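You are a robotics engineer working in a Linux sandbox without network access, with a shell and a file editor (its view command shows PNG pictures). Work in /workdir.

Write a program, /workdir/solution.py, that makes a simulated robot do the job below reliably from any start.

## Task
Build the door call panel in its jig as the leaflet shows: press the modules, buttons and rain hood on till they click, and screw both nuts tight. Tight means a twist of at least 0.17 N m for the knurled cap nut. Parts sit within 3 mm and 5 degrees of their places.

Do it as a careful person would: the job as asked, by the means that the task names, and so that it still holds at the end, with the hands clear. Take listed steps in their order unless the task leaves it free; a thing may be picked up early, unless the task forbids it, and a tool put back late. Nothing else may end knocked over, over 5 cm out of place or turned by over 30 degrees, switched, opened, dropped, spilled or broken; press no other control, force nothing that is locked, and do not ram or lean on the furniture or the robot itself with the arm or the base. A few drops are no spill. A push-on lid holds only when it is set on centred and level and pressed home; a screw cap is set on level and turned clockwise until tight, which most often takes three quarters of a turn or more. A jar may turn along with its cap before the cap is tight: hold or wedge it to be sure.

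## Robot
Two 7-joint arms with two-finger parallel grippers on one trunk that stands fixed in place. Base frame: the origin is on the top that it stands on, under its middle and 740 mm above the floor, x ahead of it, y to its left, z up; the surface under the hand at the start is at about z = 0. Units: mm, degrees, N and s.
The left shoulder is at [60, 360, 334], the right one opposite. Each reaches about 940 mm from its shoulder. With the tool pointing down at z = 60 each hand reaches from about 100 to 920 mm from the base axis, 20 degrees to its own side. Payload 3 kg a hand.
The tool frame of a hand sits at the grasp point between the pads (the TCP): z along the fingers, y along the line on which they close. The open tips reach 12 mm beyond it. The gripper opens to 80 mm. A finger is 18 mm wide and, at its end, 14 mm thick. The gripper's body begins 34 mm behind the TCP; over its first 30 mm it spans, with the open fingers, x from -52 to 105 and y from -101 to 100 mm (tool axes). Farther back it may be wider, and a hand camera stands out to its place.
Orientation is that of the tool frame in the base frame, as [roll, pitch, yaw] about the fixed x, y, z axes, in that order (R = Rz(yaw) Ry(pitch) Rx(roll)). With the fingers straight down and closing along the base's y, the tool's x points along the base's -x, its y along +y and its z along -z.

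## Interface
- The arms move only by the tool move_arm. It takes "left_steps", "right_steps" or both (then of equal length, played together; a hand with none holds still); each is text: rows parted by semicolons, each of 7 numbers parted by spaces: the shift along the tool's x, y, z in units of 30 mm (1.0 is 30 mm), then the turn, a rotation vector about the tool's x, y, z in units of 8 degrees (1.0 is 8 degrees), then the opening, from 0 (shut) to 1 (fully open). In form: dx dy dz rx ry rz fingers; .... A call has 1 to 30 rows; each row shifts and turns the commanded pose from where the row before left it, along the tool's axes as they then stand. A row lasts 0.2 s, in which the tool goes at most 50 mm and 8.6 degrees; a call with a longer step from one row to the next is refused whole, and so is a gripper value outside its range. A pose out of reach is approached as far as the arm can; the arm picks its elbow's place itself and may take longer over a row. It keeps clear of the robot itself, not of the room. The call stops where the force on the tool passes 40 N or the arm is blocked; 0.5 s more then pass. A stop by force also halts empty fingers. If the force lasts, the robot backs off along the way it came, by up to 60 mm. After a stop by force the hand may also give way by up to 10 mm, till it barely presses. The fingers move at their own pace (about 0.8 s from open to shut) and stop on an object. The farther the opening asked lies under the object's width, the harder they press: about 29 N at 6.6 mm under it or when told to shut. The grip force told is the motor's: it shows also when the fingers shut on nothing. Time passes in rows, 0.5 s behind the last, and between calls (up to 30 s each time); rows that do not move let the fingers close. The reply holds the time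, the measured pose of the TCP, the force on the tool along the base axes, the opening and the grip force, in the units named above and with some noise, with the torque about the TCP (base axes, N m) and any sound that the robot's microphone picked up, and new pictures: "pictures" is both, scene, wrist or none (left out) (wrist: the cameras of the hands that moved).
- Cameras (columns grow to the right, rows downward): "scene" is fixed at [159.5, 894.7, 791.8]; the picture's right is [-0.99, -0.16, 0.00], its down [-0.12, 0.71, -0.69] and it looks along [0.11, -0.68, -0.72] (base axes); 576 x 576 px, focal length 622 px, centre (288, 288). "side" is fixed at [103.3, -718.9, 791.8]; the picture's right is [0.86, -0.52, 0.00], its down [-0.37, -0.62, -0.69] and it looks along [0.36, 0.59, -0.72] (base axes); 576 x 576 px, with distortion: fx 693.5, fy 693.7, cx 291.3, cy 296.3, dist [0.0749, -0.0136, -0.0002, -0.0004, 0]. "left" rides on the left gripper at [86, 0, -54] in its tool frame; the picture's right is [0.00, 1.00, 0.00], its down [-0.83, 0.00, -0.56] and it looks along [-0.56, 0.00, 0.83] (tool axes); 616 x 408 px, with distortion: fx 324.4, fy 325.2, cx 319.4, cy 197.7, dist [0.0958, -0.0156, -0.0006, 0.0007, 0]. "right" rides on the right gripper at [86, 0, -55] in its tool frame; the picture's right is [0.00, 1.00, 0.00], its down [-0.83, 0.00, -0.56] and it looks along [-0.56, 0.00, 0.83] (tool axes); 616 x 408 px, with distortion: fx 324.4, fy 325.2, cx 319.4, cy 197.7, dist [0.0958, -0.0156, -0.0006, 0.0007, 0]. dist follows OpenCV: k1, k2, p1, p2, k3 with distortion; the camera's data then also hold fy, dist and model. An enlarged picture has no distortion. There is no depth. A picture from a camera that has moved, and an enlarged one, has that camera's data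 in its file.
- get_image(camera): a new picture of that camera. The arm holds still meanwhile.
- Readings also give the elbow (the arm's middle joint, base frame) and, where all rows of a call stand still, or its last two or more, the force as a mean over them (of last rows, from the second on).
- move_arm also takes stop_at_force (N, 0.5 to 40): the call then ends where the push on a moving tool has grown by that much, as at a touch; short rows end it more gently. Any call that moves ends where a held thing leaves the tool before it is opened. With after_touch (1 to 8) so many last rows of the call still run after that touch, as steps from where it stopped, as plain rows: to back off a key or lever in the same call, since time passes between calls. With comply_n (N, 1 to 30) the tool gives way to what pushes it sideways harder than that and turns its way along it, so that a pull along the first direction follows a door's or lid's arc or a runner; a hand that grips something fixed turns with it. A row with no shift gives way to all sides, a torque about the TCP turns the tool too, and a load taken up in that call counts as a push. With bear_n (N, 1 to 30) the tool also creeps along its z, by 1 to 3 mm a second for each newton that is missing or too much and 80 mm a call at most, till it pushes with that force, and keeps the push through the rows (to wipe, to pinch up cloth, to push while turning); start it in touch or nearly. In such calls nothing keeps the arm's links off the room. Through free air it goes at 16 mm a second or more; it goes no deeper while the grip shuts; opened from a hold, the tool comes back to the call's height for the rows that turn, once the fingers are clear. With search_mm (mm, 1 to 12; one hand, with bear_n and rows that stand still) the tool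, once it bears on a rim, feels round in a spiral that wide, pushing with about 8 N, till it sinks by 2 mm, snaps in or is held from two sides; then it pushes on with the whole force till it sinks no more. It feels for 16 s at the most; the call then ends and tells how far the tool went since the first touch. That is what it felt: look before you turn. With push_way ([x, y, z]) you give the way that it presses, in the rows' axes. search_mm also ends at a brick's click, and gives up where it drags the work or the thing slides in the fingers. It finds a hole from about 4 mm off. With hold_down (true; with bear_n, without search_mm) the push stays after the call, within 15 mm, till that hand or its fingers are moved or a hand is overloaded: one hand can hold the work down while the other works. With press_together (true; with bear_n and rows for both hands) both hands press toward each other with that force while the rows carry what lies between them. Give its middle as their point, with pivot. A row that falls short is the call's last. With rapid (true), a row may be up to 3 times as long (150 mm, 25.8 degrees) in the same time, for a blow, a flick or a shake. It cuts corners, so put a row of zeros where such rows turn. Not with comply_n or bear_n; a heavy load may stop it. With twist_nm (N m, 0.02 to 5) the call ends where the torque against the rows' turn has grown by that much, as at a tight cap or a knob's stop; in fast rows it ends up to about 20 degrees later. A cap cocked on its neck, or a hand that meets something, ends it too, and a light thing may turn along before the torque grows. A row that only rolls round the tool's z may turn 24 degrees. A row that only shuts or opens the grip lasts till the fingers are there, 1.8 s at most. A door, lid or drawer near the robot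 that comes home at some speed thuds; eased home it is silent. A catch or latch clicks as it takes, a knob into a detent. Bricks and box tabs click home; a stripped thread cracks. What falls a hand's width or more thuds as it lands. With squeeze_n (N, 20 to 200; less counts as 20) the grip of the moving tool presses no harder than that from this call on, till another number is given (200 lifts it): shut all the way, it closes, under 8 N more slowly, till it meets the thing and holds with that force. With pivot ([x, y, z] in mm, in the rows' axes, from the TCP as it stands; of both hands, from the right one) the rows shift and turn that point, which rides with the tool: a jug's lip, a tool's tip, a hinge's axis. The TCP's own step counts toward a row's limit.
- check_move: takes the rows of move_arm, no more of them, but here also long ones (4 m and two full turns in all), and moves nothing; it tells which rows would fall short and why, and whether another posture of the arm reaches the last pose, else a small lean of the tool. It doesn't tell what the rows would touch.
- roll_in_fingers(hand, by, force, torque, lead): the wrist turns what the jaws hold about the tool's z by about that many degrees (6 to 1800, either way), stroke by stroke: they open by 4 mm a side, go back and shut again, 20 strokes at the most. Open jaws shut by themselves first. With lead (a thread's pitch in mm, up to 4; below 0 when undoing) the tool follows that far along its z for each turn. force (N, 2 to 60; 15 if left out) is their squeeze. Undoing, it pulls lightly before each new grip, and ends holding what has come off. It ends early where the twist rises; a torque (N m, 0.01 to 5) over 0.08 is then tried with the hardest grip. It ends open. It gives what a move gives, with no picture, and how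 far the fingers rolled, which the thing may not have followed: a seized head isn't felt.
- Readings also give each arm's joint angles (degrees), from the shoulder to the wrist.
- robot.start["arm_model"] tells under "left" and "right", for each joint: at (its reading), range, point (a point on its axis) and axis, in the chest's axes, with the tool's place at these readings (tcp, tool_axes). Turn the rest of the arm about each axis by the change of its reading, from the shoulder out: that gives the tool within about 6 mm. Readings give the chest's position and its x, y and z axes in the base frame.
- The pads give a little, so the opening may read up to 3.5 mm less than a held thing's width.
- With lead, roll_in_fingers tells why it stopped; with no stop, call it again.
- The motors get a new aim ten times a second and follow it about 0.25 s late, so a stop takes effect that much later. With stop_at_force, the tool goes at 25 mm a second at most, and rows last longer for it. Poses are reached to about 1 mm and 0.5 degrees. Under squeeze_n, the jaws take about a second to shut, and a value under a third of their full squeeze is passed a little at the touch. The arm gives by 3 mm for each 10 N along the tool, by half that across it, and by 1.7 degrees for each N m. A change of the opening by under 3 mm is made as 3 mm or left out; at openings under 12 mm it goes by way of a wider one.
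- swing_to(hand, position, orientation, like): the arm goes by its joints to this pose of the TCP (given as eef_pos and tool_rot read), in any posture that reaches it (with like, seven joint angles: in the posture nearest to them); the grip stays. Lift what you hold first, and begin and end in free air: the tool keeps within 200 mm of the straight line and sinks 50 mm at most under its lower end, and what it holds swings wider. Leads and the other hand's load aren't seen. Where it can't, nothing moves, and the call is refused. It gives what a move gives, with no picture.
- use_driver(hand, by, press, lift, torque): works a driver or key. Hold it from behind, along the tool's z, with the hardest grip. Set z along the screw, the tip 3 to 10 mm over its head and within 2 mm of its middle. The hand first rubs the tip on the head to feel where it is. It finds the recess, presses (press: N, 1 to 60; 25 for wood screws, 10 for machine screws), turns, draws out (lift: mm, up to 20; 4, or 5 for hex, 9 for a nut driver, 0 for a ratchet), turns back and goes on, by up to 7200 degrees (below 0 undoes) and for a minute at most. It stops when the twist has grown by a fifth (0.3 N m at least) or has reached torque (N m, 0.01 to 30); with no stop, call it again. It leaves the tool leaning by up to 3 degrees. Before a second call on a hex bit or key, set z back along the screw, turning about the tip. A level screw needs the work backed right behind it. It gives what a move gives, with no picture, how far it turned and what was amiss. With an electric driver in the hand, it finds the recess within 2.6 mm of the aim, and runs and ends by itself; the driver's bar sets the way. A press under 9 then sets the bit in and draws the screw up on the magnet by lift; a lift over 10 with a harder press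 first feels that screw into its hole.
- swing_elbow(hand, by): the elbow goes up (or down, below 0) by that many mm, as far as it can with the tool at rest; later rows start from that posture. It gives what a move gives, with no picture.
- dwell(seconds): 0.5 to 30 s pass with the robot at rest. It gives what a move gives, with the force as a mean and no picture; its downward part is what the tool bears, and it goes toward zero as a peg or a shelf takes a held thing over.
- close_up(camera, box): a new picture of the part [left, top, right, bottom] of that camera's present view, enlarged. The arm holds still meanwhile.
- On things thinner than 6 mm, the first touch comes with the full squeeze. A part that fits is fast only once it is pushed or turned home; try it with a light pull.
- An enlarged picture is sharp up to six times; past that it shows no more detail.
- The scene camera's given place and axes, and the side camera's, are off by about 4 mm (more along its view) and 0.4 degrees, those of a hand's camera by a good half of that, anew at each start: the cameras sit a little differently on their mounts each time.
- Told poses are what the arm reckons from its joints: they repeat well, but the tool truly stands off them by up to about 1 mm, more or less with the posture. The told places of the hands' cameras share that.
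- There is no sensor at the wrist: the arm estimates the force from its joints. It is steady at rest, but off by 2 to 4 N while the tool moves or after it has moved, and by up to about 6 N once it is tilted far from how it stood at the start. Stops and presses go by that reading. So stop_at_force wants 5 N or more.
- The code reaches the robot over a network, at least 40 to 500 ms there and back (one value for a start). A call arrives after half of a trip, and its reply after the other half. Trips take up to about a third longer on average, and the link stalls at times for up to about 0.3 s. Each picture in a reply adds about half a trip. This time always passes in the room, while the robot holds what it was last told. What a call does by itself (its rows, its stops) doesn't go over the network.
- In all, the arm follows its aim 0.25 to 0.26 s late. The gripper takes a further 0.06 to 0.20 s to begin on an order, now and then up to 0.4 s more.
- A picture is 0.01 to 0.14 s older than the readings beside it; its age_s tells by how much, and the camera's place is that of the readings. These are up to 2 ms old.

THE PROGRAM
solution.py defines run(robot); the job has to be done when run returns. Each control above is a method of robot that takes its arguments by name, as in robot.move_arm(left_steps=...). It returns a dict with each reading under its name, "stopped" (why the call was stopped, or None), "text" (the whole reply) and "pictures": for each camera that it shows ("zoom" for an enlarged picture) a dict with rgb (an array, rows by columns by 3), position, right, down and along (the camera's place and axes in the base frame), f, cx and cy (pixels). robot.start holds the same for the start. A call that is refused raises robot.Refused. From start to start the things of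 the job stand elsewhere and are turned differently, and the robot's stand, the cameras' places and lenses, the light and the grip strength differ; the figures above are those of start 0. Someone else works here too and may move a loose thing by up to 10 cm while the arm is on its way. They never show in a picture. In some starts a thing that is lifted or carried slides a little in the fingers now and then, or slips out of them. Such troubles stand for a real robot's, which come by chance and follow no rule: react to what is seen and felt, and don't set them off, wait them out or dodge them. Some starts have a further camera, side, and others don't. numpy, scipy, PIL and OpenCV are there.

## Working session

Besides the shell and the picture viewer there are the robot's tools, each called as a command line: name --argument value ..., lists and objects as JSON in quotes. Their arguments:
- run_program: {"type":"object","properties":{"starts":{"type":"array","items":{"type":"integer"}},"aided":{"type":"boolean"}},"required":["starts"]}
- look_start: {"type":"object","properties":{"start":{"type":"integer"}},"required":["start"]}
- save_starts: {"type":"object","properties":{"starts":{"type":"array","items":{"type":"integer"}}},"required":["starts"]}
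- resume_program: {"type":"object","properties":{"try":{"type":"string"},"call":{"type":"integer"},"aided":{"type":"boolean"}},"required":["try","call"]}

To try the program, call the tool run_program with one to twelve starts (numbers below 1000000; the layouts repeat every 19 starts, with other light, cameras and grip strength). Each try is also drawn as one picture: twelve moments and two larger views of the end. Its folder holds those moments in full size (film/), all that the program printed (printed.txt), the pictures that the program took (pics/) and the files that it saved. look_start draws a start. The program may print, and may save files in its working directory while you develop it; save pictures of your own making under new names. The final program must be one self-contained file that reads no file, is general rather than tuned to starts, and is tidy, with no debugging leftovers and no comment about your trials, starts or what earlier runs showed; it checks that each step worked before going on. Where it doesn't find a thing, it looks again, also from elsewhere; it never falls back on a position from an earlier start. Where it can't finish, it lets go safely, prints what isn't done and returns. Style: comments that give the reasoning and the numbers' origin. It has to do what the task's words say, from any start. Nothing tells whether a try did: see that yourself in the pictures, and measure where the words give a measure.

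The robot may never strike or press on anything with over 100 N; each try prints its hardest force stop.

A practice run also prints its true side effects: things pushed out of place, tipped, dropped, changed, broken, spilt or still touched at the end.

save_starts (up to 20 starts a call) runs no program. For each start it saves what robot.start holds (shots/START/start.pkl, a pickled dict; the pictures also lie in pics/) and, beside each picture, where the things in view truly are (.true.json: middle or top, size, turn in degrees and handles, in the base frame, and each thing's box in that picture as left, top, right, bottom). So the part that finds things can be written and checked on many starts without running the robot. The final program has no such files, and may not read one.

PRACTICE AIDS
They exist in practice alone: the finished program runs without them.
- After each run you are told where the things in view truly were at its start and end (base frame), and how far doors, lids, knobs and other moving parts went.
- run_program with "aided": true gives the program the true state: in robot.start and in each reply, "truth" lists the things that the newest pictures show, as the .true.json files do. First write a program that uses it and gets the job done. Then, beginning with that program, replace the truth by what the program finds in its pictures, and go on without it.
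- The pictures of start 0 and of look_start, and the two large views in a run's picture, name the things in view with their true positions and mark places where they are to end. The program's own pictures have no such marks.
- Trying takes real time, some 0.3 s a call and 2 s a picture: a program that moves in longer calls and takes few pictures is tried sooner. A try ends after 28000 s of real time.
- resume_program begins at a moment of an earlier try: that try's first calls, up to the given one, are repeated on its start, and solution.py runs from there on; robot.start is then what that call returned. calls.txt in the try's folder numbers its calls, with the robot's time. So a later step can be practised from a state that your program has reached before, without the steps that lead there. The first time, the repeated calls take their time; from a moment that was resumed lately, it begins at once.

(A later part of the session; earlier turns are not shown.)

```bash
cd /workdir && ls && ls src src_old tools runs | head -120 && wc -l src/* tools/*.py && cat tools/mk2.sh
```

```text
pics
runs
shots
solution.py
src
src_old
start0
tools
view
runs:
002_start4
003_start4
004_start4
005_start4
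006_start4
007_start1
008_start13
009_start18
010_start18
011_start18
012_start18
013_start18
014_start18
015_start18
016_start18
017_start18
018_start18
019_start13
020_start4
021_start4
022_start1007
022_start1008
023_start1009
023_start1010
023_start1011
023_start1012
023_start1013
023_start1014
023_start1015
023_start1016
023_start1017
023_start1018
023_start1019
023_start1020

src:
10_geometry.py
20_shapes.py
30_fit.py
50_chain.py
55_room.py
60_arm.py

src_old:
10_geometry.py
20_shapes.py
30_fit.py
50_chain.py

tools:
b1.py
b2.py
b3.py
b4.py
b5.py
base.py
bundle.py
c1.py
dev.py
e1.py
e2.py
e3.py
e4.py
e5.py
e6.py
k1.py
k2.py
k3.py
kin0.py
layouts.py
ld.py
mk.sh
mk2.sh
mont.py
p1.py
p2.py
p3.py
sweep.py
x1.py
x2.py
x3.py
x4.py
x5.py
x6.py
x7.py
x8.py
xa.py
xb.py
   70 src/10_geometry.py
  220 src/20_shapes.py
  134 src/30_fit.py
  127 src/50_chain.py
   40 src/55_room.py
  215 src/60_arm.py
    8 tools/b1.py
    8 tools/b2.py
    8 tools/b3.py
   15 tools/b4.py
   28 tools/b5.py
   99 tools/base.py
   54 tools/bundle.py
   36 tools/c1.py
   21 tools/dev.py
   17 tools/e1.py
   27 tools/e2.py
   30 tools/e3.py
   34 tools/e4.py
   48 tools/e5.py
   25 tools/e6.py
   14 tools/k1.py
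   19 tools/k2.py
    8 tools/k3.py
   29 tools/kin0.py
   13 tools/layouts.py
   11 tools/ld.py
   12 tools/mont.py
   28 tools/p1.py
   36 tools/p2.py
   20 tools/p3.py
   30 tools/sweep.py
   47 tools/x1.py
   33 tools/x2.py
   28 tools/x3.py
   11 tools/x4.py
   16 tools/x5.py
   14 tools/x6.py
   20 tools/x7.py
   22 tools/x8.py
   89 tools/xa.py
   60 tools/xb.py
 1824 total
#!/bin/sh
cd /workdir; cat src/[1-7]*.py "$@" > solution.py
```

```bash
cd /workdir && cat src/10_geometry.py src/20_shapes.py src/30_fit.py
```

```text
import itertools
import math

import cv2
import numpy as np
from scipy import ndimage
from scipy.spatial import ConvexHull
from scipy.spatial.distance import cdist
from scipy.spatial.transform import Rotation


# ---------------------------------------------------------------------------------------------
# Poses: 4 x 4 matrices, in mm and degrees
# ---------------------------------------------------------------------------------------------

def shift(x=0.0, y=0.0, z=0.0):
    T = np.eye(4)
    T[:3, 3] = x, y, z
    return T


def turn(x=0.0, y=0.0, z=0.0):
    """The turn by a rotation vector."""
    T = np.eye(4)
    T[:3, :3] = Rotation.from_rotvec([x, y, z], degrees=True).as_matrix()
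    return T


def inverse(T):
    U = np.eye(4)
    U[:3, :3] = T[:3, :3].T
    U[:3, 3] = -T[:3, :3].T @ T[:3, 3]
    return U


def apply(T, points):
    return np.asarray(points, float) @ T[:3, :3].T + T[:3, 3]


def rotvec(T):
    return Rotation.from_matrix(T[:3, :3]).as_rotvec(degrees=True)


def nudge(T, step, centre=None):
    """T shifted by step[:3] and turned by step[3:] about a centre, both along the base axes."""
    centre = T[:3, 3] if centre is None else centre
    return shift(*(centre + step[:3])) @ turn(*step[3:]) @ shift(*-centre) @ T


def difference(A, B):
    """The nudge that takes pose A to pose B."""
    return np.r_[B[:3, 3] - A[:3, 3], rotvec(B @ inverse(A))]


def apart(A, B):
    """Distance and angle between two poses."""
    step = difference(A, B)
    return norm(step[:3]), norm(step[3:])


def norm(v):
    return float(np.linalg.norm(v))


def heading(v):
    return math.degrees(math.atan2(v[1], v[0]))


def on_table(x, y, yaw):
    return shift(x, y, 0) @ turn(z=yaw)


# ---------------------------------------------------------------------------------------------
# Shapes of the things, measured in calibrated close-ups from several sides. x runs along the
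# panel from its orange end, z = 0 is each thing's underside.
# ---------------------------------------------------------------------------------------------

def rectangle(x0, x1, y0, y1, z):
    return [(x0, y0, z), (x1, y0, z), (x1, y1, z), (x0, y1, z)]


def circle(x, y, r, z, n=20):
    return [(x + r * math.cos(a), y + r * math.sin(a), z) for a in np.arange(n) * 2 * math.pi / n]


class Shape:
    """Coloured convex solids, and the lines that show on them as edges in a picture."""

    def __init__(self):
        self.solids, self.lines = [], []

    def solid(self, colour, corners):
        self.solids.append((colour, np.array(corners, float)))

    def line(self, *points):
        self.lines += [np.array(pair, float) for pair in zip(points, points[1:])]

    def loop(self, points):
        self.line(*points, points[0])

    def box(self, colour, x0, x1, y0, y1, z0, z1, chamfer=0.0, edges='top sides'):
        """A box with its top edges chamfered; `edges` names those that show well."""
        (x0, x1), (y0, y1), c = sorted((x0, x1)), sorted((y0, y1)), chamfer
        foot, rim = rectangle(x0, x1, y0, y1, z0), rectangle(x0, x1, y0, y1, z1 - c)
        top = rectangle(x0 + c, x1 - c, y0 + c, y1 - c, z1)
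        self.solid(colour, foot + rim + top)
        if 'top' in edges:
            self.loop(rim)
            if c:
                self.loop(top)
        if 'foot' in edges:
            self.loop(foot)
        if 'sides' in edges:
            for pair in zip(foot, rim):
                self.line(*pair)

    def peg(self, colour, x, y, r, z0, z1):
        self.solid(colour, circle(x, y, r, z0, 12) + circle(x, y, r, z1, 12))

    def finish(self, spacing):
        """Sample the lines and the faces, and keep each solid as its planes for ray casting."""
        points, tangents, owners = [], [], []
        for i, (a, b) in enumerate(self.lines):
            n = max(1, round(norm(b - a) / spacing))
            points += list(a + np.outer((np.arange(n) + 0.5) / n, b - a))
            tangents += [(b - a) / norm(b - a)] * n
            owners += [i] * n
        self.points, self.tangents, self.owners = map(np.array, (points, tangents, owners))
        self.planes = [np.unique(ConvexHull(c).equations.round(6), axis=0) for _, c in self.solids]
        self.corners = np.vstack([c for _, c in self.solids])
        self.low, self.high = self.corners.min(0), self.corners.max(0)
        self.middle = (self.low + self.high) / 2
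        return self

    def hides(self, eye, points):
        """Which points a solid covers, seen from the eye (both in the shape's own frame)."""
        hidden = np.zeros(len(points), bool)
        for planes in self.planes:
            # The solids are shrunk a little, so that none hides its own edges.
            height = planes[:, :3] @ eye + planes[:, 3] + 0.08
            rate = (points - eye) @ planes[:, :3].T
            t = -height / np.where(np.abs(rate) < 1e-9, 1e-9, rate)
            enter = np.where(rate < -1e-9, t, 0).max(1)
            hidden |= enter < np.where(rate >= -1e-9, t, 1).min(1).clip(max=1)
        return hidden


# Per module: its place along the panel, its length, its colour, and the length of its header.
MODULES = {
    'camera': (-98.5, 30, 'black', 12),
    'speaker': (-60.5, 36, 'grey', 16),
    'red': (-8.5, 18, 'red', 20),
    'yellow': (13.5, 18, 'yellow', 20),
    'green': (35.5, 18, 'green', 20),
    'blue': (57.5, 18, 'blue', 20),
    'reader': (92.5, 40, 'white', 22),
}
STUD_X = 129.5
BLOCK_X = -29.5


def jig_shape():
    s = Shape()
    s.box('cream', -170.5, 170.5, -42.3, 42.3, 0, 8, 1.2, edges='')
    for a in (-1, 1):
        s.line((-168, 42.3 * a, 6.8), (168, 42.3 * a, 6.8))
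        s.line((170.5 * a, -40, 6.8), (170.5 * a, 40, 6.8))
        profile = [(0, 8), (0, 14), (3, 17), (8, 17), (8, 8)]     # a stop, with its lead-in
        ends = [[((142.8 + d) * a, y, z) for d, z in profile] for y in (-18, 18)]
        s.solid('cream' if a > 0 else 'orange', ends[0] + ends[1])
        s.loop([ends[0][2], ends[0][3], ends[1][3], ends[1][2]])
        if a < 0:
            s.loop(rectangle(-142.8, -150.8, -18, 18, 8))
            s.line(ends[0][1], ends[1][1])
        for b in (-1, 1):
            ends = [[(x * a, (24.8 + d) * b, z) for d, z in profile] for x in (80, 115.2)]
            s.solid('cream', ends[0] + ends[1])
            s.line(ends[0][2], ends[0][3], ends[1][3], ends[1][2])
            s.line(ends[0][1], ends[1][1])
            s.loop(circle(160.5 * a, 32.3 * b, 4.4, 9, 8))
    s.loop(circle(84.5, 0, 3.8, 12, 12))
    return s.finish(2.0)


def backplate_shape():
    s = Shape()
    s.box('metal', -142, 142, -24, 24, 0, 3, edges='')
    for a in (-1, 1):
        s.box('metal' if a > 0 else 'orange', 121 * a, 142 * a, -24, 24, 3, 15, edges='top')
        profile = [(0, 3), (0, 13.8), (1.2, 15), (3, 15), (3, 3)]     # a wall, with its lead-in
        s.solid('metal', [(x, (21 + d) * a, z) for d, z in profile for x in (-121, 121)])
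        s.solid('metal', [((118 + d) * a, y, z) for d, z in profile for y in (-21, 21)])
        s.box('metal', -118, 118, 17 * a, 21 * a, 3, 9, edges='')
        for y, z in ((24, 15), (17, 9), (17, 3)):
            s.line((-118, y * a, z), (118, y * a, z))
        s.peg('metal', STUD_X * a, 0, 3, 15, 42)
        s.loop(circle(STUD_X * a, 0, 2, 43, 8))
    s.loop(rectangle(-119.2, 119.2, -22.2, 22.2, 15))
    s.loop(rectangle(-118, 118, -21, 21, 13.8))
    s.loop(circle(84.5, 0, 6, 3))
    s.line((BLOCK_X - 3, 21, 14), (BLOCK_X - 3, 17.7, 14), (BLOCK_X + 3, 17.7, 14),
           (BLOCK_X + 3, 21, 14))
    return s.finish(2.0)


def board_shape():
    s = Shape()
    s.box('green', -117.5, 117.5, -20.5, 20.5, 0, 1.6, edges='')
    for z in (0, 1.6):
        s.line((BLOCK_X + 4, 17, z), (BLOCK_X + 4, 20.5, z), (117.5, 20.5, z), (117.5, -20.5, z),
               (-117.5, -20.5, z), (-117.5, 20.5, z), (BLOCK_X - 4, 20.5, z), (BLOCK_X - 4, 17, z))
    s.box('orange', BLOCK_X - 6, BLOCK_X + 6, -14, 14, 1.6, 16.6, edges='top foot sides')
    for x, _, colour, length in MODULES.values():
        s.box(colour, x - 3.5, x + 3.5, -length / 2, length / 2, 1.6, 7.1, 1.5, 'top foot')
    return s.finish(2.0)


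def fascia_shape():
    s = Shape()
    bars = [-118]
    for x, length, _, _ in MODULES.values():
        window = [x - length / 2 - 0.75, x + length / 2 + 0.75]
        s.loop(rectangle(*window, -15.75, 15.75, 19.5))
        bars += window
    for x0, x1 in zip(bars[::2], bars[1::2] + [118]):
        s.box('metal', x0, x1, -15.75, 15.75, 17, 19.5, edges='')
    for a in (-1, 1):
        s.box('metal', -142, 142, 21.5 * a, 24 * a, 0, 17, edges='')
        s.box('metal', -118, 118, 15.75 * a, 24 * a, 17, 19.5, edges='')
        s.box('metal', 118 * a, 142 * a, -24, 24, 0, 19.5, edges='top')
        s.line((-118, 24 * a, 19.5), (118, 24 * a, 19.5))
        s.line((-142, 24 * a, 17), (142, 24 * a, 17))
        s.loop(circle(STUD_X * a, 0, 3.4, 19.5, 16))
    return s.finish(2.0)


def module_shape(name):
    _, length, colour, _ = MODULES[name]
    s, a = Shape(), length / 2
    s.box('black', -a, a, -15, 15, 0, 6, edges='top foot sides')
    s.box('green', -a, a, -15, 15, 6, 7.6, edges='top')
    s.box(colour, -a, a, -15, 15, 7.6, 25, 1.5)
    if name == 'camera':
        for r in (9, 11.5):
            s.loop(circle(0, 0, r, 25.5, 24))
    elif name == 'speaker':
        for i in range(-3, 4):
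            half = 10.5 - abs(i)
            s.loop(rectangle(4.2 * i - 0.9, 4.2 * i + 0.9, -half, half, 25))
    elif name == 'reader':
        for r in (3, 4, 6.5, 7.5, 10.2, 11.2):
            s.loop(circle(0, 0, r, 25, 24))
    else:
        s.loop(circle(0, 0, 6.2, 25.3))
        for b in (-1, 1):
            s.loop(rectangle(-5.5, 5.5, 9.5 * b, 11.3 * b, 25))
        s.loop(rectangle(-4.8, 4.8, -11.3, 11.3, 0))
    return s.finish(1.2)


def nut_shape():
    s = Shape()
    s.solid('brass', circle(0, 0, 11.5, 0) + circle(0, 0, 11.5, 11.5) + circle(0, 0, 10, 13))
    for r, z in ((11.6, 0), (11.6, 11.5), (10, 13)):
        s.loop(circle(0, 0, r, z, 30))
    return s.finish(1.2)


def hood_shape():
    s = Shape()
    s.box('black', -27.5, -24.5, -27.5, 27.5, 0, 33, edges='')
    for z in (0, 33):
        s.line((-24.5, -24.5, z), (-24.5, 24.5, z))
        s.line((-27.5, -27.5, z), (-27.5, 27.5, z))
    for a in (-1, 1):
        profile = [(-27.5, 0), (27.5, 0), (27.5, 18), (2.5, 33), (-27.5, 33)]
        s.solid('black', [(x, y * a, z) for x, z in profile for y in (24.5, 27.5)])
        s.loop([(x, 27.5 * a, z) for x, z in profile])
        s.line(*[(max(x, -24.5), 24.5 * a, z) for x, z in profile])
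        s.box('black', -24.5, 25.5, 20.5 * a, 24.5 * a, 9, 12, edges='')
        for z in (9, 12):
            s.line((-24.5, 20.5 * a, z), (25.5, 20.5 * a, z), (25.5, 24.5 * a, z))
        for z in (0, 18):
            s.line((27.5, 24.5 * a, z), (27.5, 27.5 * a, z))
    return s.finish(1.5)


SHAPES = {'jig': jig_shape(), 'backplate': backplate_shape(), 'board': board_shape(),
          'fascia': fascia_shape(), 'nut': nut_shape(), 'hood': hood_shape(),
          **{name: module_shape(name) for name in MODULES}}


# ---------------------------------------------------------------------------------------------
# Fitting a shape's edges to pictures
# ---------------------------------------------------------------------------------------------

def camera_pose(picture):
    T = shift(*picture['position'])
    axes = np.column_stack([picture[key] for key in ('right', 'down', 'along')])
    T[:3, :3] = Rotation.from_matrix(axes).as_matrix()
    return T


class View:
    """An undistorted picture with its camera's pose (x right, y down, z along the view)."""

    def __init__(self, picture, mount=np.eye(4), blockers=()):
        self.rgb = np.asarray(picture['rgb'])
        self.f = picture['f']
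        self.centre = np.array([picture['cx'], picture['cy']]) - 0.5    # pixel middles at integers
        self.told = camera_pose(picture)
        self.pose = self.told @ mount
        self.blockers = list(blockers)      # (shape, pose) of what may stand in the way
        # The logarithm makes an edge as strong in the shade as in the light; the offset keeps
        # the grain in black areas from counting.
        self.log = cv2.GaussianBlur(np.log(self.rgb.astype(np.float32) + 25), (0, 0), 0.9)

    @property
    def eye(self):
        return self.pose[:3, 3]

    def project(self, points):
        p = apply(inverse(self.pose), points)
        return self.f * p[..., :2] / np.maximum(p[..., 2:], 1.0) + self.centre

    def inside(self, uv, margin=0):
        rows, cols = self.rgb.shape[:2]
        return ((uv >= margin) & (uv <= np.array([cols, rows]) - 1 - margin)).all(-1)

    def blocked(self, points):
        hidden = np.zeros(len(points), bool)
        for shape, T in self.blockers:
            back = inverse(T)
            hidden |= shape.hides(apply(back, self.eye), apply(back, points))
        return hidden

    def visible(self, shape, T):
        """Indices of the shape's edge points that this view shows."""
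        points = apply(T, shape.points)
        index = np.flatnonzero(self.inside(self.project(points), 4))
        index = index[~shape.hides(apply(inverse(T), self.eye), shape.points[index])]
        return index[~self.blocked(points[index])]


def sample(image, uv):
    """Bilinear samples of an image at an n x m x 2 array of pixel places."""
    uv = uv.astype(np.float32)
    return cv2.remap(image, uv[..., 0], uv[..., 1], cv2.INTER_LINEAR,
                     borderMode=cv2.BORDER_REPLICATE)


def match_edges(view, points, tangents, spread):
    """Look across each model edge for edges in the picture, within about 2.5 spreads (mm).

    Gives per point the direction in space that moves it across its edge, how far the picture's
    edge lies that way (mm), and a weight from 0 (nothing there) to 1.
    """
    uv = view.project(points)
    along = view.project(points + 0.1 * tangents) - uv
    scale = view.f / np.maximum((points - view.eye) @ view.pose[:3, 2], 1.0)     # px per mm
    length = np.linalg.norm(along, axis=1) + 1e-9
    along /= length[:, None]
    across = along[:, ::-1] * [-1, 1]
    sigma = np.maximum(spread * scale, 0.9)[:, None]
    reach = int(min(2.5 * sigma.max(), 80)) + 2
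    steps = np.arange(-reach, reach + 1.0)
    grid = uv[:, None] + across[:, None] * steps[None, :, None]
    side = 1.5 * along[:, None]
    before, here, after = (sample(view.log, grid + k * side) for k in (-1, 0, 1))
    profile = (before + here + after) / 3
    slope = np.linalg.norm(profile[:, 2:] - profile[:, :-2], axis=2) / 2
    # An edge that crosses the model's at a wide angle belongs to something else.
    lengthwise = np.linalg.norm(after - before, axis=2)[:, 2:-2] / 3
    left, peak, right = slope[:, :-2], slope[:, 1:-1], slope[:, 2:]
    is_peak = (peak > left) & (peak >= right) & (lengthwise < 0.7 * peak)
    place = steps[2:-2] + 0.5 * (left - right) / np.minimum(left - 2 * peak + right, -1e-9)
    place = np.where(is_peak, place, 0)
    # Grain gives slopes up to about 0.015 per pixel, real edges 0.04 and more.
    strength = is_peak * peak ** 3 / (peak ** 3 + 0.03 ** 3)
    belief = strength * np.exp(-0.5 * (place / sigma) ** 2)
    total = belief.sum(1)
    offset = (belief * place).sum(1) / (total + 1e-9)
    weight = total / (total + 0.15) * (length > 0.02 * scale)
    slant = (across * (uv - view.centre)).sum(1, keepdims=True) / view.f
    direction = np.hstack([across, -slant]) @ view.pose[:3, :3].T
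    return direction, offset / scale, weight, belief.max(1)


def edge_equations(view, shape, T, index, spread, centre):
    """Least-squares rows for a nudge of T about the centre: Jacobian, offsets, weights, support."""
    points = apply(T, shape.points[index])
    direction, offset, weight, support = match_edges(
        view, points, shape.tangents[index] @ T[:3, :3].T, spread)
    jacobian = np.hstack([direction, np.cross(points - centre, direction) * math.pi / 180])
    return jacobian, offset, weight, support


def fit_pose(shape, guess, views, freedom, spreads=(2.0, 1.2, 0.7, 0.4, 0.25, 0.15)):
    """Pull a guessed pose onto the pictures' edges, narrowing the search step by step.

    freedom: how far the pose may be off the guess, along and about the base axes.
    Gives the pose and the share of the visible edge points that lie on a picture's edge.
    """
    T, prior = guess, np.diag(1 / np.square(freedom))
    home = apply(guess, shape.middle)
    support = [np.zeros(1)]
    for spread in spreads:
        shown = [(v, v.visible(shape, T)) for v in views]
        shown = [(v, index) for v, index in shown if len(index) >= 8]
        if not shown:
            return guess, 0.0
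        for _ in range(3):
            centre = apply(T, shape.middle)
            A, b = prior.copy(), prior @ np.r_[home - centre, rotvec(guess @ inverse(T))]
            support = []
            for view, index in shown:
                J, offset, weight, seen = edge_equations(view, shape, T, index, spread, centre)
                # Neighbouring points share their errors, so each counts for less than one.
                weight = weight / (0.3 + 2 * spread) ** 2
                A += J.T @ (J * weight[:, None])
                b += J.T @ (weight * offset)
                support.append(seen)
            T = nudge(T, np.linalg.solve(A, b), centre)
    return T, float(np.concatenate(support).mean())
```

```bash
cd /workdir && cat src/50_chain.py src/55_room.py src/60_arm.py
```

```text
# ---------------------------------------------------------------------------------------------
# The robot's kinematics and bulk. Obstacles are rows of (x, y, z, radius).
# ---------------------------------------------------------------------------------------------

DOWN = turn(y=180)      # fingers down, closing along y
TIP = 12.0              # how far the fingertips reach beyond the TCP


def spheres(points, radius):
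    points = np.asarray(points, float)
    return np.concatenate([points, np.broadcast_to(radius, points.shape[:-1])[..., None]], -1)


def hand_boxes(gap):
    """The hand as boxes in the tool frame, n x 3 x (low, high); the two pads come first."""
    g = gap / 2
    finger = [(9, g + 14, -6, TIP), (10.5, g + 20, -12, -6), (11, g + 27, -34, -12)]
    boxes = [[(-x, x), sorted((g * side, y * side)), (z0, z1)]
             for x, y, z0, z1 in finger for side in (-1, 1)]
    return np.array(boxes + [
        [(-20, 20), (-102, 102), (-60, -34)], [(-32, 32), (-102, 102), (-100, -60)],    # body
        [(-53, 0), (-16, 16), (-80, -42)], [(-50, 50), (-50, 50), (-170, -100)],    # plug, wrist
        [(0, 108), (-22, 22), (-90, -60)], [(77, 98), (-22, 22), (-60, -47)]])    # camera


def box_corners(boxes):
    return np.array([corner for box in boxes for corner in itertools.product(*box)])


def box_distance(boxes, points):
    """Distance of each point from the nearest box; 0 inside one."""
    outside = np.abs(points[..., None, :] - boxes.mean(2)) - np.ptp(boxes, axis=2) / 2
    return np.sqrt(np.square(np.maximum(outside, 0)).sum(-1).min(-1))


def sphere_gap(own, others):
    """The least gap between each set of own spheres (n x m x 4) and the others (k x 4)."""
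    if not len(others):
        return np.full(len(own), np.inf)
    gaps = cdist(own[..., :3].reshape(-1, 3), others[:, :3]) - others[:, 3]
    return (gaps.min(1).reshape(own.shape[:2]) - own[..., 3]).min(1)


class Chain:
    """One arm, built from robot.start['arm_model']. All methods take many postures at once."""

    def __init__(self, model, chest):
        self.at = np.array(model['at'])
        self.low, self.high = np.array(model['range']).T
        self.points = np.array(model['point']) + chest
        self.axes = np.array(model['axis']) / np.linalg.norm(model['axis'], axis=1)[:, None]
        self.tool = shift(*(np.array(model['tcp']) + chest))
        self.tool[:3, :3] = Rotation.from_matrix(np.array(model['tool_axes']).T).as_matrix()
        self.shoulder = self.points[0]
        self.cross = np.cross(np.eye(3), self.axes[:, None])

    def forward(self, q):
        """Tool poses, and the joints' points and axes."""
        angle = np.radians(np.atleast_2d(q) - self.at)[..., None, None]
        T = np.tile(np.eye(4), (len(angle), 1, 1))
        R, p = T[:, :3, :3], T[:, :3, 3]
        points, axes = [], []
        for i, K in enumerate(self.cross):
            points.append(R @ self.points[i] + p)
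            axes.append(R @ self.axes[i])
            R = R @ (np.eye(3) + np.sin(angle[:, i]) * K + (1 - np.cos(angle[:, i])) * K @ K)
            p = points[-1] - R @ self.points[i]
        T[:, :3, :3], T[:, :3, 3] = R, p
        return T @ self.tool, np.stack(points, 1), np.stack(axes, 1)

    def solve(self, targets, seeds, free=False):
        """Damped Newton steps from the seeds; gives the postures and which reach their target.

        The third joint keeps its value, which settles the elbow; with `free` all seven move as
        little as they can, as they do under move_arm. The last joint may wind without end here.
        """
        low, high = np.r_[self.low[:6] + 3, -np.inf], np.r_[self.high[:6] - 3, np.inf]
        q = np.array(seeds, float, ndmin=2)
        for _ in range(25):
            T, points, axes = self.forward(q)
            # A turn is weighed as the way it makes 250 mm out, about the hand's length.
            error = np.hstack([targets[..., :3, 3] - T[:, :3, 3], 250 * Rotation.from_matrix(
                targets[..., :3, :3] @ T[:, :3, :3].transpose(0, 2, 1)).as_rotvec()])
            miss = np.linalg.norm(error, axis=1)
            if miss.max() < 0.3:
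                break
            J = np.concatenate([np.cross(axes, T[:, None, :3, 3] - points), 250 * axes], 2)
            J[:, 2] *= free
            step = J @ np.linalg.solve(J.transpose(0, 2, 1) @ J + 30 * np.eye(6), error[..., None])
            step = np.degrees(step[..., 0])
            step /= np.maximum(np.abs(step).max(1, keepdims=True) / 30, 1)
            q = np.clip(q + step, low, high)
        return q, miss < 1.0

    def natural(self, targets, elbow=0.0):
        """Postures with the elbow up and the wrist unflipped, and which of them exist."""
        wrist = targets[:, :3, 3] - 210 * targets[:, :3, 2] - self.shoulder
        q = np.tile([0.0, 10, elbow, 125, 0, 45, 0], (len(targets), 1))
        q[:, 0] = np.degrees(np.arctan2(wrist[:, 1], wrist[:, 0])) * self.axes[0, 2] - elbow
        T, _, axes = self.forward(q)
        rest = Rotation.from_matrix(targets[:, :3, :3] @ T[:, :3, :3].transpose(0, 2, 1)).as_quat()
        q[:, 6] = 2 * np.degrees(np.arctan2((rest[:, :3] * axes[:, 6]).sum(1), rest[:, 3]))
        q, reached = self.solve(targets, q)
        middle = (self.low[6] + self.high[6]) / 2
        q[:, 6] = (q[:, 6] - middle + 180) % 360 - 180 + middle
        return q, reached & (self.slack(q) > 2) & (np.abs(q[:, 4]) < 125)

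    def slack(self, q):
        """Degrees to the nearest joint's end."""
        return np.minimum(q - self.low, self.high - q).min(-1)

    def links(self, q):
        """Spheres round the shoulder and upper arm (first 5), elbow, forearm and wrist."""
        T, points, axes = self.forward(q)
        shoulder, upper, elbow, wrist = (points[:, i] for i in (1, 2, 3, 5))
        tcp, back = T[:, :3, 3], -T[:, :3, 2]
        # The forearm passes the wrist on one side, along the sixth axis.
        centres, radii = zip(
            (shoulder - 60 * axes[:, 1], 60), (shoulder + 60 * axes[:, 1], 60),
            *[(shoulder + t * (upper - shoulder), 62) for t in (0.25, 0.5, 0.75)],
            (elbow - 50 * axes[:, 3], 62), (elbow + 50 * axes[:, 3], 62),
            *[(elbow + t * (wrist - elbow) + side * axes[:, 5], radius)
              for t, side, radius in ((0.4, 0, 62), (0.7, 60, 42), (1, 75, 48), (1, 0, 55))],
            (tcp + 250 * back, 50), (tcp + 190 * back, 50))
        return spheres(np.stack(centres, 1), np.array(radii))


# ---------------------------------------------------------------------------------------------
# What is known of the room
# ---------------------------------------------------------------------------------------------

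class Room:
    def __init__(self):
        self.things = []
        self.clutter = np.zeros((0, 4))
        # Till the table has been seen, the hands stay high and come no nearer to the wall.
        self.floor, self.wall = 290.0, 720.0

    def obstacles(self, without=()):
        sets = [spheres(apply(t.pose, t.shape.bulk), 0) for t in self.things
                if t.pose is not None and t not in without]
        return np.vstack([self.clutter, *sets])

    def link_gap(self, links):
        tall = self.obstacles()
        gap = sphere_gap(links, tall[tall[:, 2] > 60])
        return np.minimum.reduce([gap, (links[..., 2] - links[..., 3]).min(1),
                                  self.wall - (links[..., 0] + links[..., 3]).max(1)])

    def travel_gap(self, poses, gap, load):
        """How far the hand and its load keep off the room at each tool pose."""
        bulk = [(hand_boxes(gap), np.eye(4))]
        if load:
            bulk.append((np.column_stack([load[0].low, load[0].high])[None], load[1]))
        obstacles, gaps = self.obstacles(), np.full(len(poses), np.inf)
        for boxes, frame in bulk:
            corners = box_corners(boxes)
            for i, T in enumerate(poses @ frame):
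                p = apply(T, corners)
                near = ((obstacles[:, :3] > p.min(0) - 25) & (obstacles[:, :3] < p.max(0) + 25))
                near = obstacles[near.all(1)]
                reach = box_distance(boxes, apply(inverse(T), near[:, :3])) - near[:, 3]
                gaps[i] = min(gaps[i], p[:, 2].min() - self.floor, self.wall - p[:, 0].max(),
                              reach.min(initial=np.inf))
        return gaps


# ---------------------------------------------------------------------------------------------
# An arm: rows, swings, routes and its camera
# ---------------------------------------------------------------------------------------------

class Trouble(Exception):
    """A step did not go as planned; the caller looks again and makes a new plan."""


# Facing backward, an arm turns the narrow side of its shoulder to the other one's work.
PARKED = np.array([-135.0, 0, 0, 120, 0, 60, -45])


class Arm:
    def __init__(self, robot, name, room):
        self.robot, self.name, self.room, self.reply = robot, name, room, robot.start
        self.chain = Chain(robot.start['arm_model'][name], np.array(robot.start['chest position']))
        self.other = None
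        self.aim = self.pose                        # the commanded pose, which rows add to
        self.gap = min(self.read('opening'), 80.0)  # the commanded opening
        self.load = None                            # (shape, its pose in the tool frame)
        picture = robot.start['pictures'][name]
        self.camera = inverse(self.pose) @ camera_pose(picture)
        self.lens = {key: picture[key] for key in ('f', 'cx', 'cy', 'dist')}
        self.size = np.array(picture['rgb'].shape[1::-1])
        self.mount = np.eye(4)                      # how the camera truly sits, from its told place

    def read(self, key):
        return self.reply[f'{self.name}_{key}']

    @property
    def pose(self):
        T = shift(*self.read('eef_pos'))
        T[:3, :3] = Rotation.from_euler('xyz', self.read('tool_rot'), degrees=True).as_matrix()
        return T

    @property
    def joints(self):
        return np.array(self.read('joint angles'))

    # -- straight moves --

    def rows(self, poses, step, rate, rest=0):
        """Rows that lead from the commanded pose through the poses, then stand still."""
        rows, A = [], self.aim
        for B in poses:
            way, angle = apart(A, B)
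            n = max(1, math.ceil(way / step), math.ceil(angle / rate))
            part = difference(A, B) / n
            for _ in range(n):
                D = inverse(A) @ nudge(A, part)
                rows.append([*D[:3, 3] / 30, *rotvec(D) / 8])
                A = A @ D
        rows = [' '.join(f'{v:.5f}' for v in [*row, self.gap / 80])
                for row in rows + [[0] * 6] * rest]
        return [{f'{self.name}_steps': '; '.join(rows[i:i + 30])} for i in range(0, len(rows), 30)]

    def can(self, *poses):
        """Whether the robot's own check lets the tool pass through these poses from here."""
        return 'fall short' not in self.robot.check_move(**self.rows(poses, 2000, 90)[0])['text']

    def move(self, *poses, step=30.0, rate=8.0, rest=0, **options):
        """Move straight through the poses; gives why the call was stopped, or None."""
        for steps in self.rows(poses, step, rate, rest):
            self.reply = self.robot.move_arm(**steps, **options)
            short = 'out of reach' in self.reply['text']
            if short or self.reply['stopped']:
                self.aim = self.pose
                return self.reply['stopped'] or 'out of reach'
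        self.aim = self.pose if 'bear_n' in options else [self.aim, *poses][-1]
        return None

    def grip(self, gap, **options):
        self.gap = min(gap, 80.0)
        self.move(rest=1, **options)

    # -- postures and routes --

    def body(self):
        """The rest of the robot as this arm's obstacles; the other arm counts as parked."""
        links = self.chain.links if self.other is None else self.other.chain.links
        axes = [arm.chain.shoulder[:2] for arm in (self, self.other)]
        # check_move keeps the hand 101 mm off a base's axis and about 15 mm off other links.
        bases = [(*axis, z, 101 if z < 170 else 72) for axis in axes for z in range(20, 300, 20)]
        # The mast between the bases: a puck and a plate, then a pole that leans backward.
        mast = [(min(0, (100 - z) / 5), 0, z, 42 if z < 100 else 22) for z in range(10, 640, 15)]
        return np.vstack([bases, mast, links(PARKED)[0] + [0, 0, 0, 12]])

    def self_gap(self, q):
        """How far each posture keeps the arm and its hand off the rest of the robot."""
        body, links = self.body(), self.chain.links(q)
        back = np.linalg.inv(self.chain.forward(q)[0])
        near = np.concatenate([np.broadcast_to(body, (len(q), *body.shape)), links[:, :5]], 1)
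        local = near[..., :3] @ back[:, :3, :3].transpose(0, 2, 1) + back[:, None, :3, 3]
        hand = (box_distance(hand_boxes(40), local) - near[..., 3]).min(1)
        foreign = np.hypot(*(body[:, :2] - self.chain.shoulder[:2]).T) > 1
        return np.minimum.reduce([hand, sphere_gap(links[:, :7], body[foreign]),
                                  sphere_gap(links[:, 8:], body)])

    def postures(self, targets):
        """The best posture for each tool pose, and its cost (infinite where there is none)."""
        best, least = np.zeros((len(targets), 7)), np.full(len(targets), np.inf)
        for elbow in (0.0, -40.0, 40.0):
            index = np.flatnonzero(least > 1.5)
            if not len(index):
                break
            q, reached = self.chain.natural(targets[index], elbow)
            q, index = q[reached], index[reached]
            if not len(index):
                continue
            gap = np.minimum(self.self_gap(q), self.room.link_gap(self.chain.links(q)[:, 5:]))
            # The arm is stretched when the fourth joint reads about 27.
            slack = np.minimum(self.chain.slack(q), (q[:, 3] - 33) / 2)
            cost = (np.maximum(30 - gap, 0) / 10 + np.maximum(12 - slack, 0) / 4
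                    + np.maximum(np.abs(q[:, 4]) - 45, 0) / 60 + abs(elbow) / 40)
            cost[(gap < 0) | (slack < 2)] = np.inf
            better = cost < least[index]
            best[index[better]], least[index[better]] = q[better], cost[better]
        return best, least

    def raised(self, q, rise):
        """The posture from which move_arm goes straight down to q, or None."""
        T = self.chain.forward(q)[0]
        for z in np.linspace(0, rise, math.ceil(abs(rise) / 25) + 1)[1:]:
            q, reached = self.chain.solve(shift(z=z) @ T, q, free=True)
            if not reached[0] or self.chain.slack(q)[0] < 2:
                return None
        return q.reshape(7)

    def leg(self, start, goal, height):
        """Postures along the joints' own way, with the tool kept level or lifted to a height."""
        ends = []
        for q in (start, goal):
            ends.append(self.raised(q, max(height - self.chain.forward(q)[0][0, 2, 3], 0)))
            if ends[-1] is None:
                return None
        n = math.ceil(np.abs(ends[1] - ends[0])[:6].max() / 35 + 0.01)
        q = np.linspace(*ends, n + 1)
        T = self.chain.forward(q)[0]
        T[:, 2, 3] = np.linspace(T[0, 2, 3], T[-1, 2, 3], n + 1)
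        level, reached = self.chain.solve(T, q)
        keep = reached & (np.abs(level - q).max(1) < 25) & (self.chain.slack(level) > 2)
        q[keep] = level[keep]
        return [start, *q, goal]

    def is_clear(self, path):
        """A path must keep 15 mm off the room, or as much as its ends do."""
        q = np.vstack([np.linspace(a, b, 2 + int(np.abs(b - a).max() / 4))
                       for a, b in zip(path, path[1:])])
        gap = self.self_gap(q)
        if gap.min() < min(5, gap[0], gap[-1]) - 2:
            return False
        gap = np.minimum(self.room.link_gap(self.chain.links(q)[:, 5:]),
                         self.room.travel_gap(self.chain.forward(q)[0], self.gap, self.load))
        return gap.min() >= min(15, gap[0], gap[-1]) - 2

    def route(self, goal):
        """A clear path of postures to the goal, as low as possible; None if there is none."""
        start = self.joints
        # A detour leads over the middle of the table, or close round the arm's own base.
        vias = [np.r_[j1, j2, 0, j4, 0, j6, (start[6] + goal[6]) / 2]
                for j2, j4, j6 in ((-5, 150, 35), (-30, 140, 70))
                for j1 in ((start[0] + goal[0]) / 2, 30)]
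        for height in (0, 110, 150, 220, 300, 380):
            for stops in [[start, goal]] + [[start, via, goal] for via in vias if height > 110]:
                legs = [self.leg(a, b, height) for a, b in zip(stops, stops[1:])]
                if None not in legs and self.is_clear(sum(legs, [])):
                    return sum(legs, [])
        return None

    def travel(self, goal, pose=None):
        """Swing to a posture along a clear route, and end at the pose given for it."""
        if self.other and np.abs(self.other.joints - PARKED).max() > 10:
            self.other.swing_along(self.other.route(PARKED))
        self.swing_along(self.route(goal), pose)

    def swing_along(self, path, pose=None):
        if path is None:
            raise Trouble(f'the {self.name} arm has no clear way')
        for q in path:
            if np.abs(q - self.joints).max() < 2:
                continue
            # The arm's model is good to some mm only, so the very last pose is told exactly.
            last = pose is not None and np.abs(q - path[-1]).max() < 2
            T = pose if last else self.chain.forward(q)[0][0]
            angles = Rotation.from_matrix(T[:3, :3]).as_euler('xyz', degrees=True)
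            try:
                self.reply = self.robot.swing_to(hand=self.name, position=T[:3, 3].tolist(),
                                                 orientation=angles.tolist(), like=q.tolist())
            except self.robot.Refused as refusal:
                raise Trouble(f'the {self.name} arm cannot swing there: {refusal}') from None
            self.aim = T
            if self.reply['stopped'] or apart(T, self.pose)[0] > 4:
                self.aim = self.pose
                raise Trouble(f'the {self.name} arm stopped on its way: {self.reply["stopped"]}')
        if pose is not None and max(apart(self.aim, pose)) > 0.1:
            self.move(pose)

    # -- the hand's camera --

    def look(self, points=None):
        """An undistorted picture: the whole view, or enlarged round some points."""
        low, high = np.zeros(2), self.size
        if points is not None:
            p = apply(inverse(self.pose @ self.camera @ self.mount), points)
            xy = p[:, :2] / np.maximum(p[:, 2:], 1)
            r2 = np.square(xy).sum(1, keepdims=True).clip(max=1.5)
            k1, k2 = self.lens['dist'][:2]
            uv = self.lens['f'] * xy * (1 + k1 * r2 + k2 * r2 ** 2) + [self.lens['cx'], self.lens['cy']]
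            low, high = uv.min(0).clip(0, self.size), uv.max(0).clip(0, self.size)
        half = np.maximum((high - low) / 2, self.size / 12)      # sharp up to six times
        middle = np.clip((low + high) / 2, half, self.size - half)
        box = [int(v) for v in (*(middle - half), *(middle + half))]
        return View(self.robot.close_up(camera=self.name, box=box)['pictures']['zoom'], self.mount)
```

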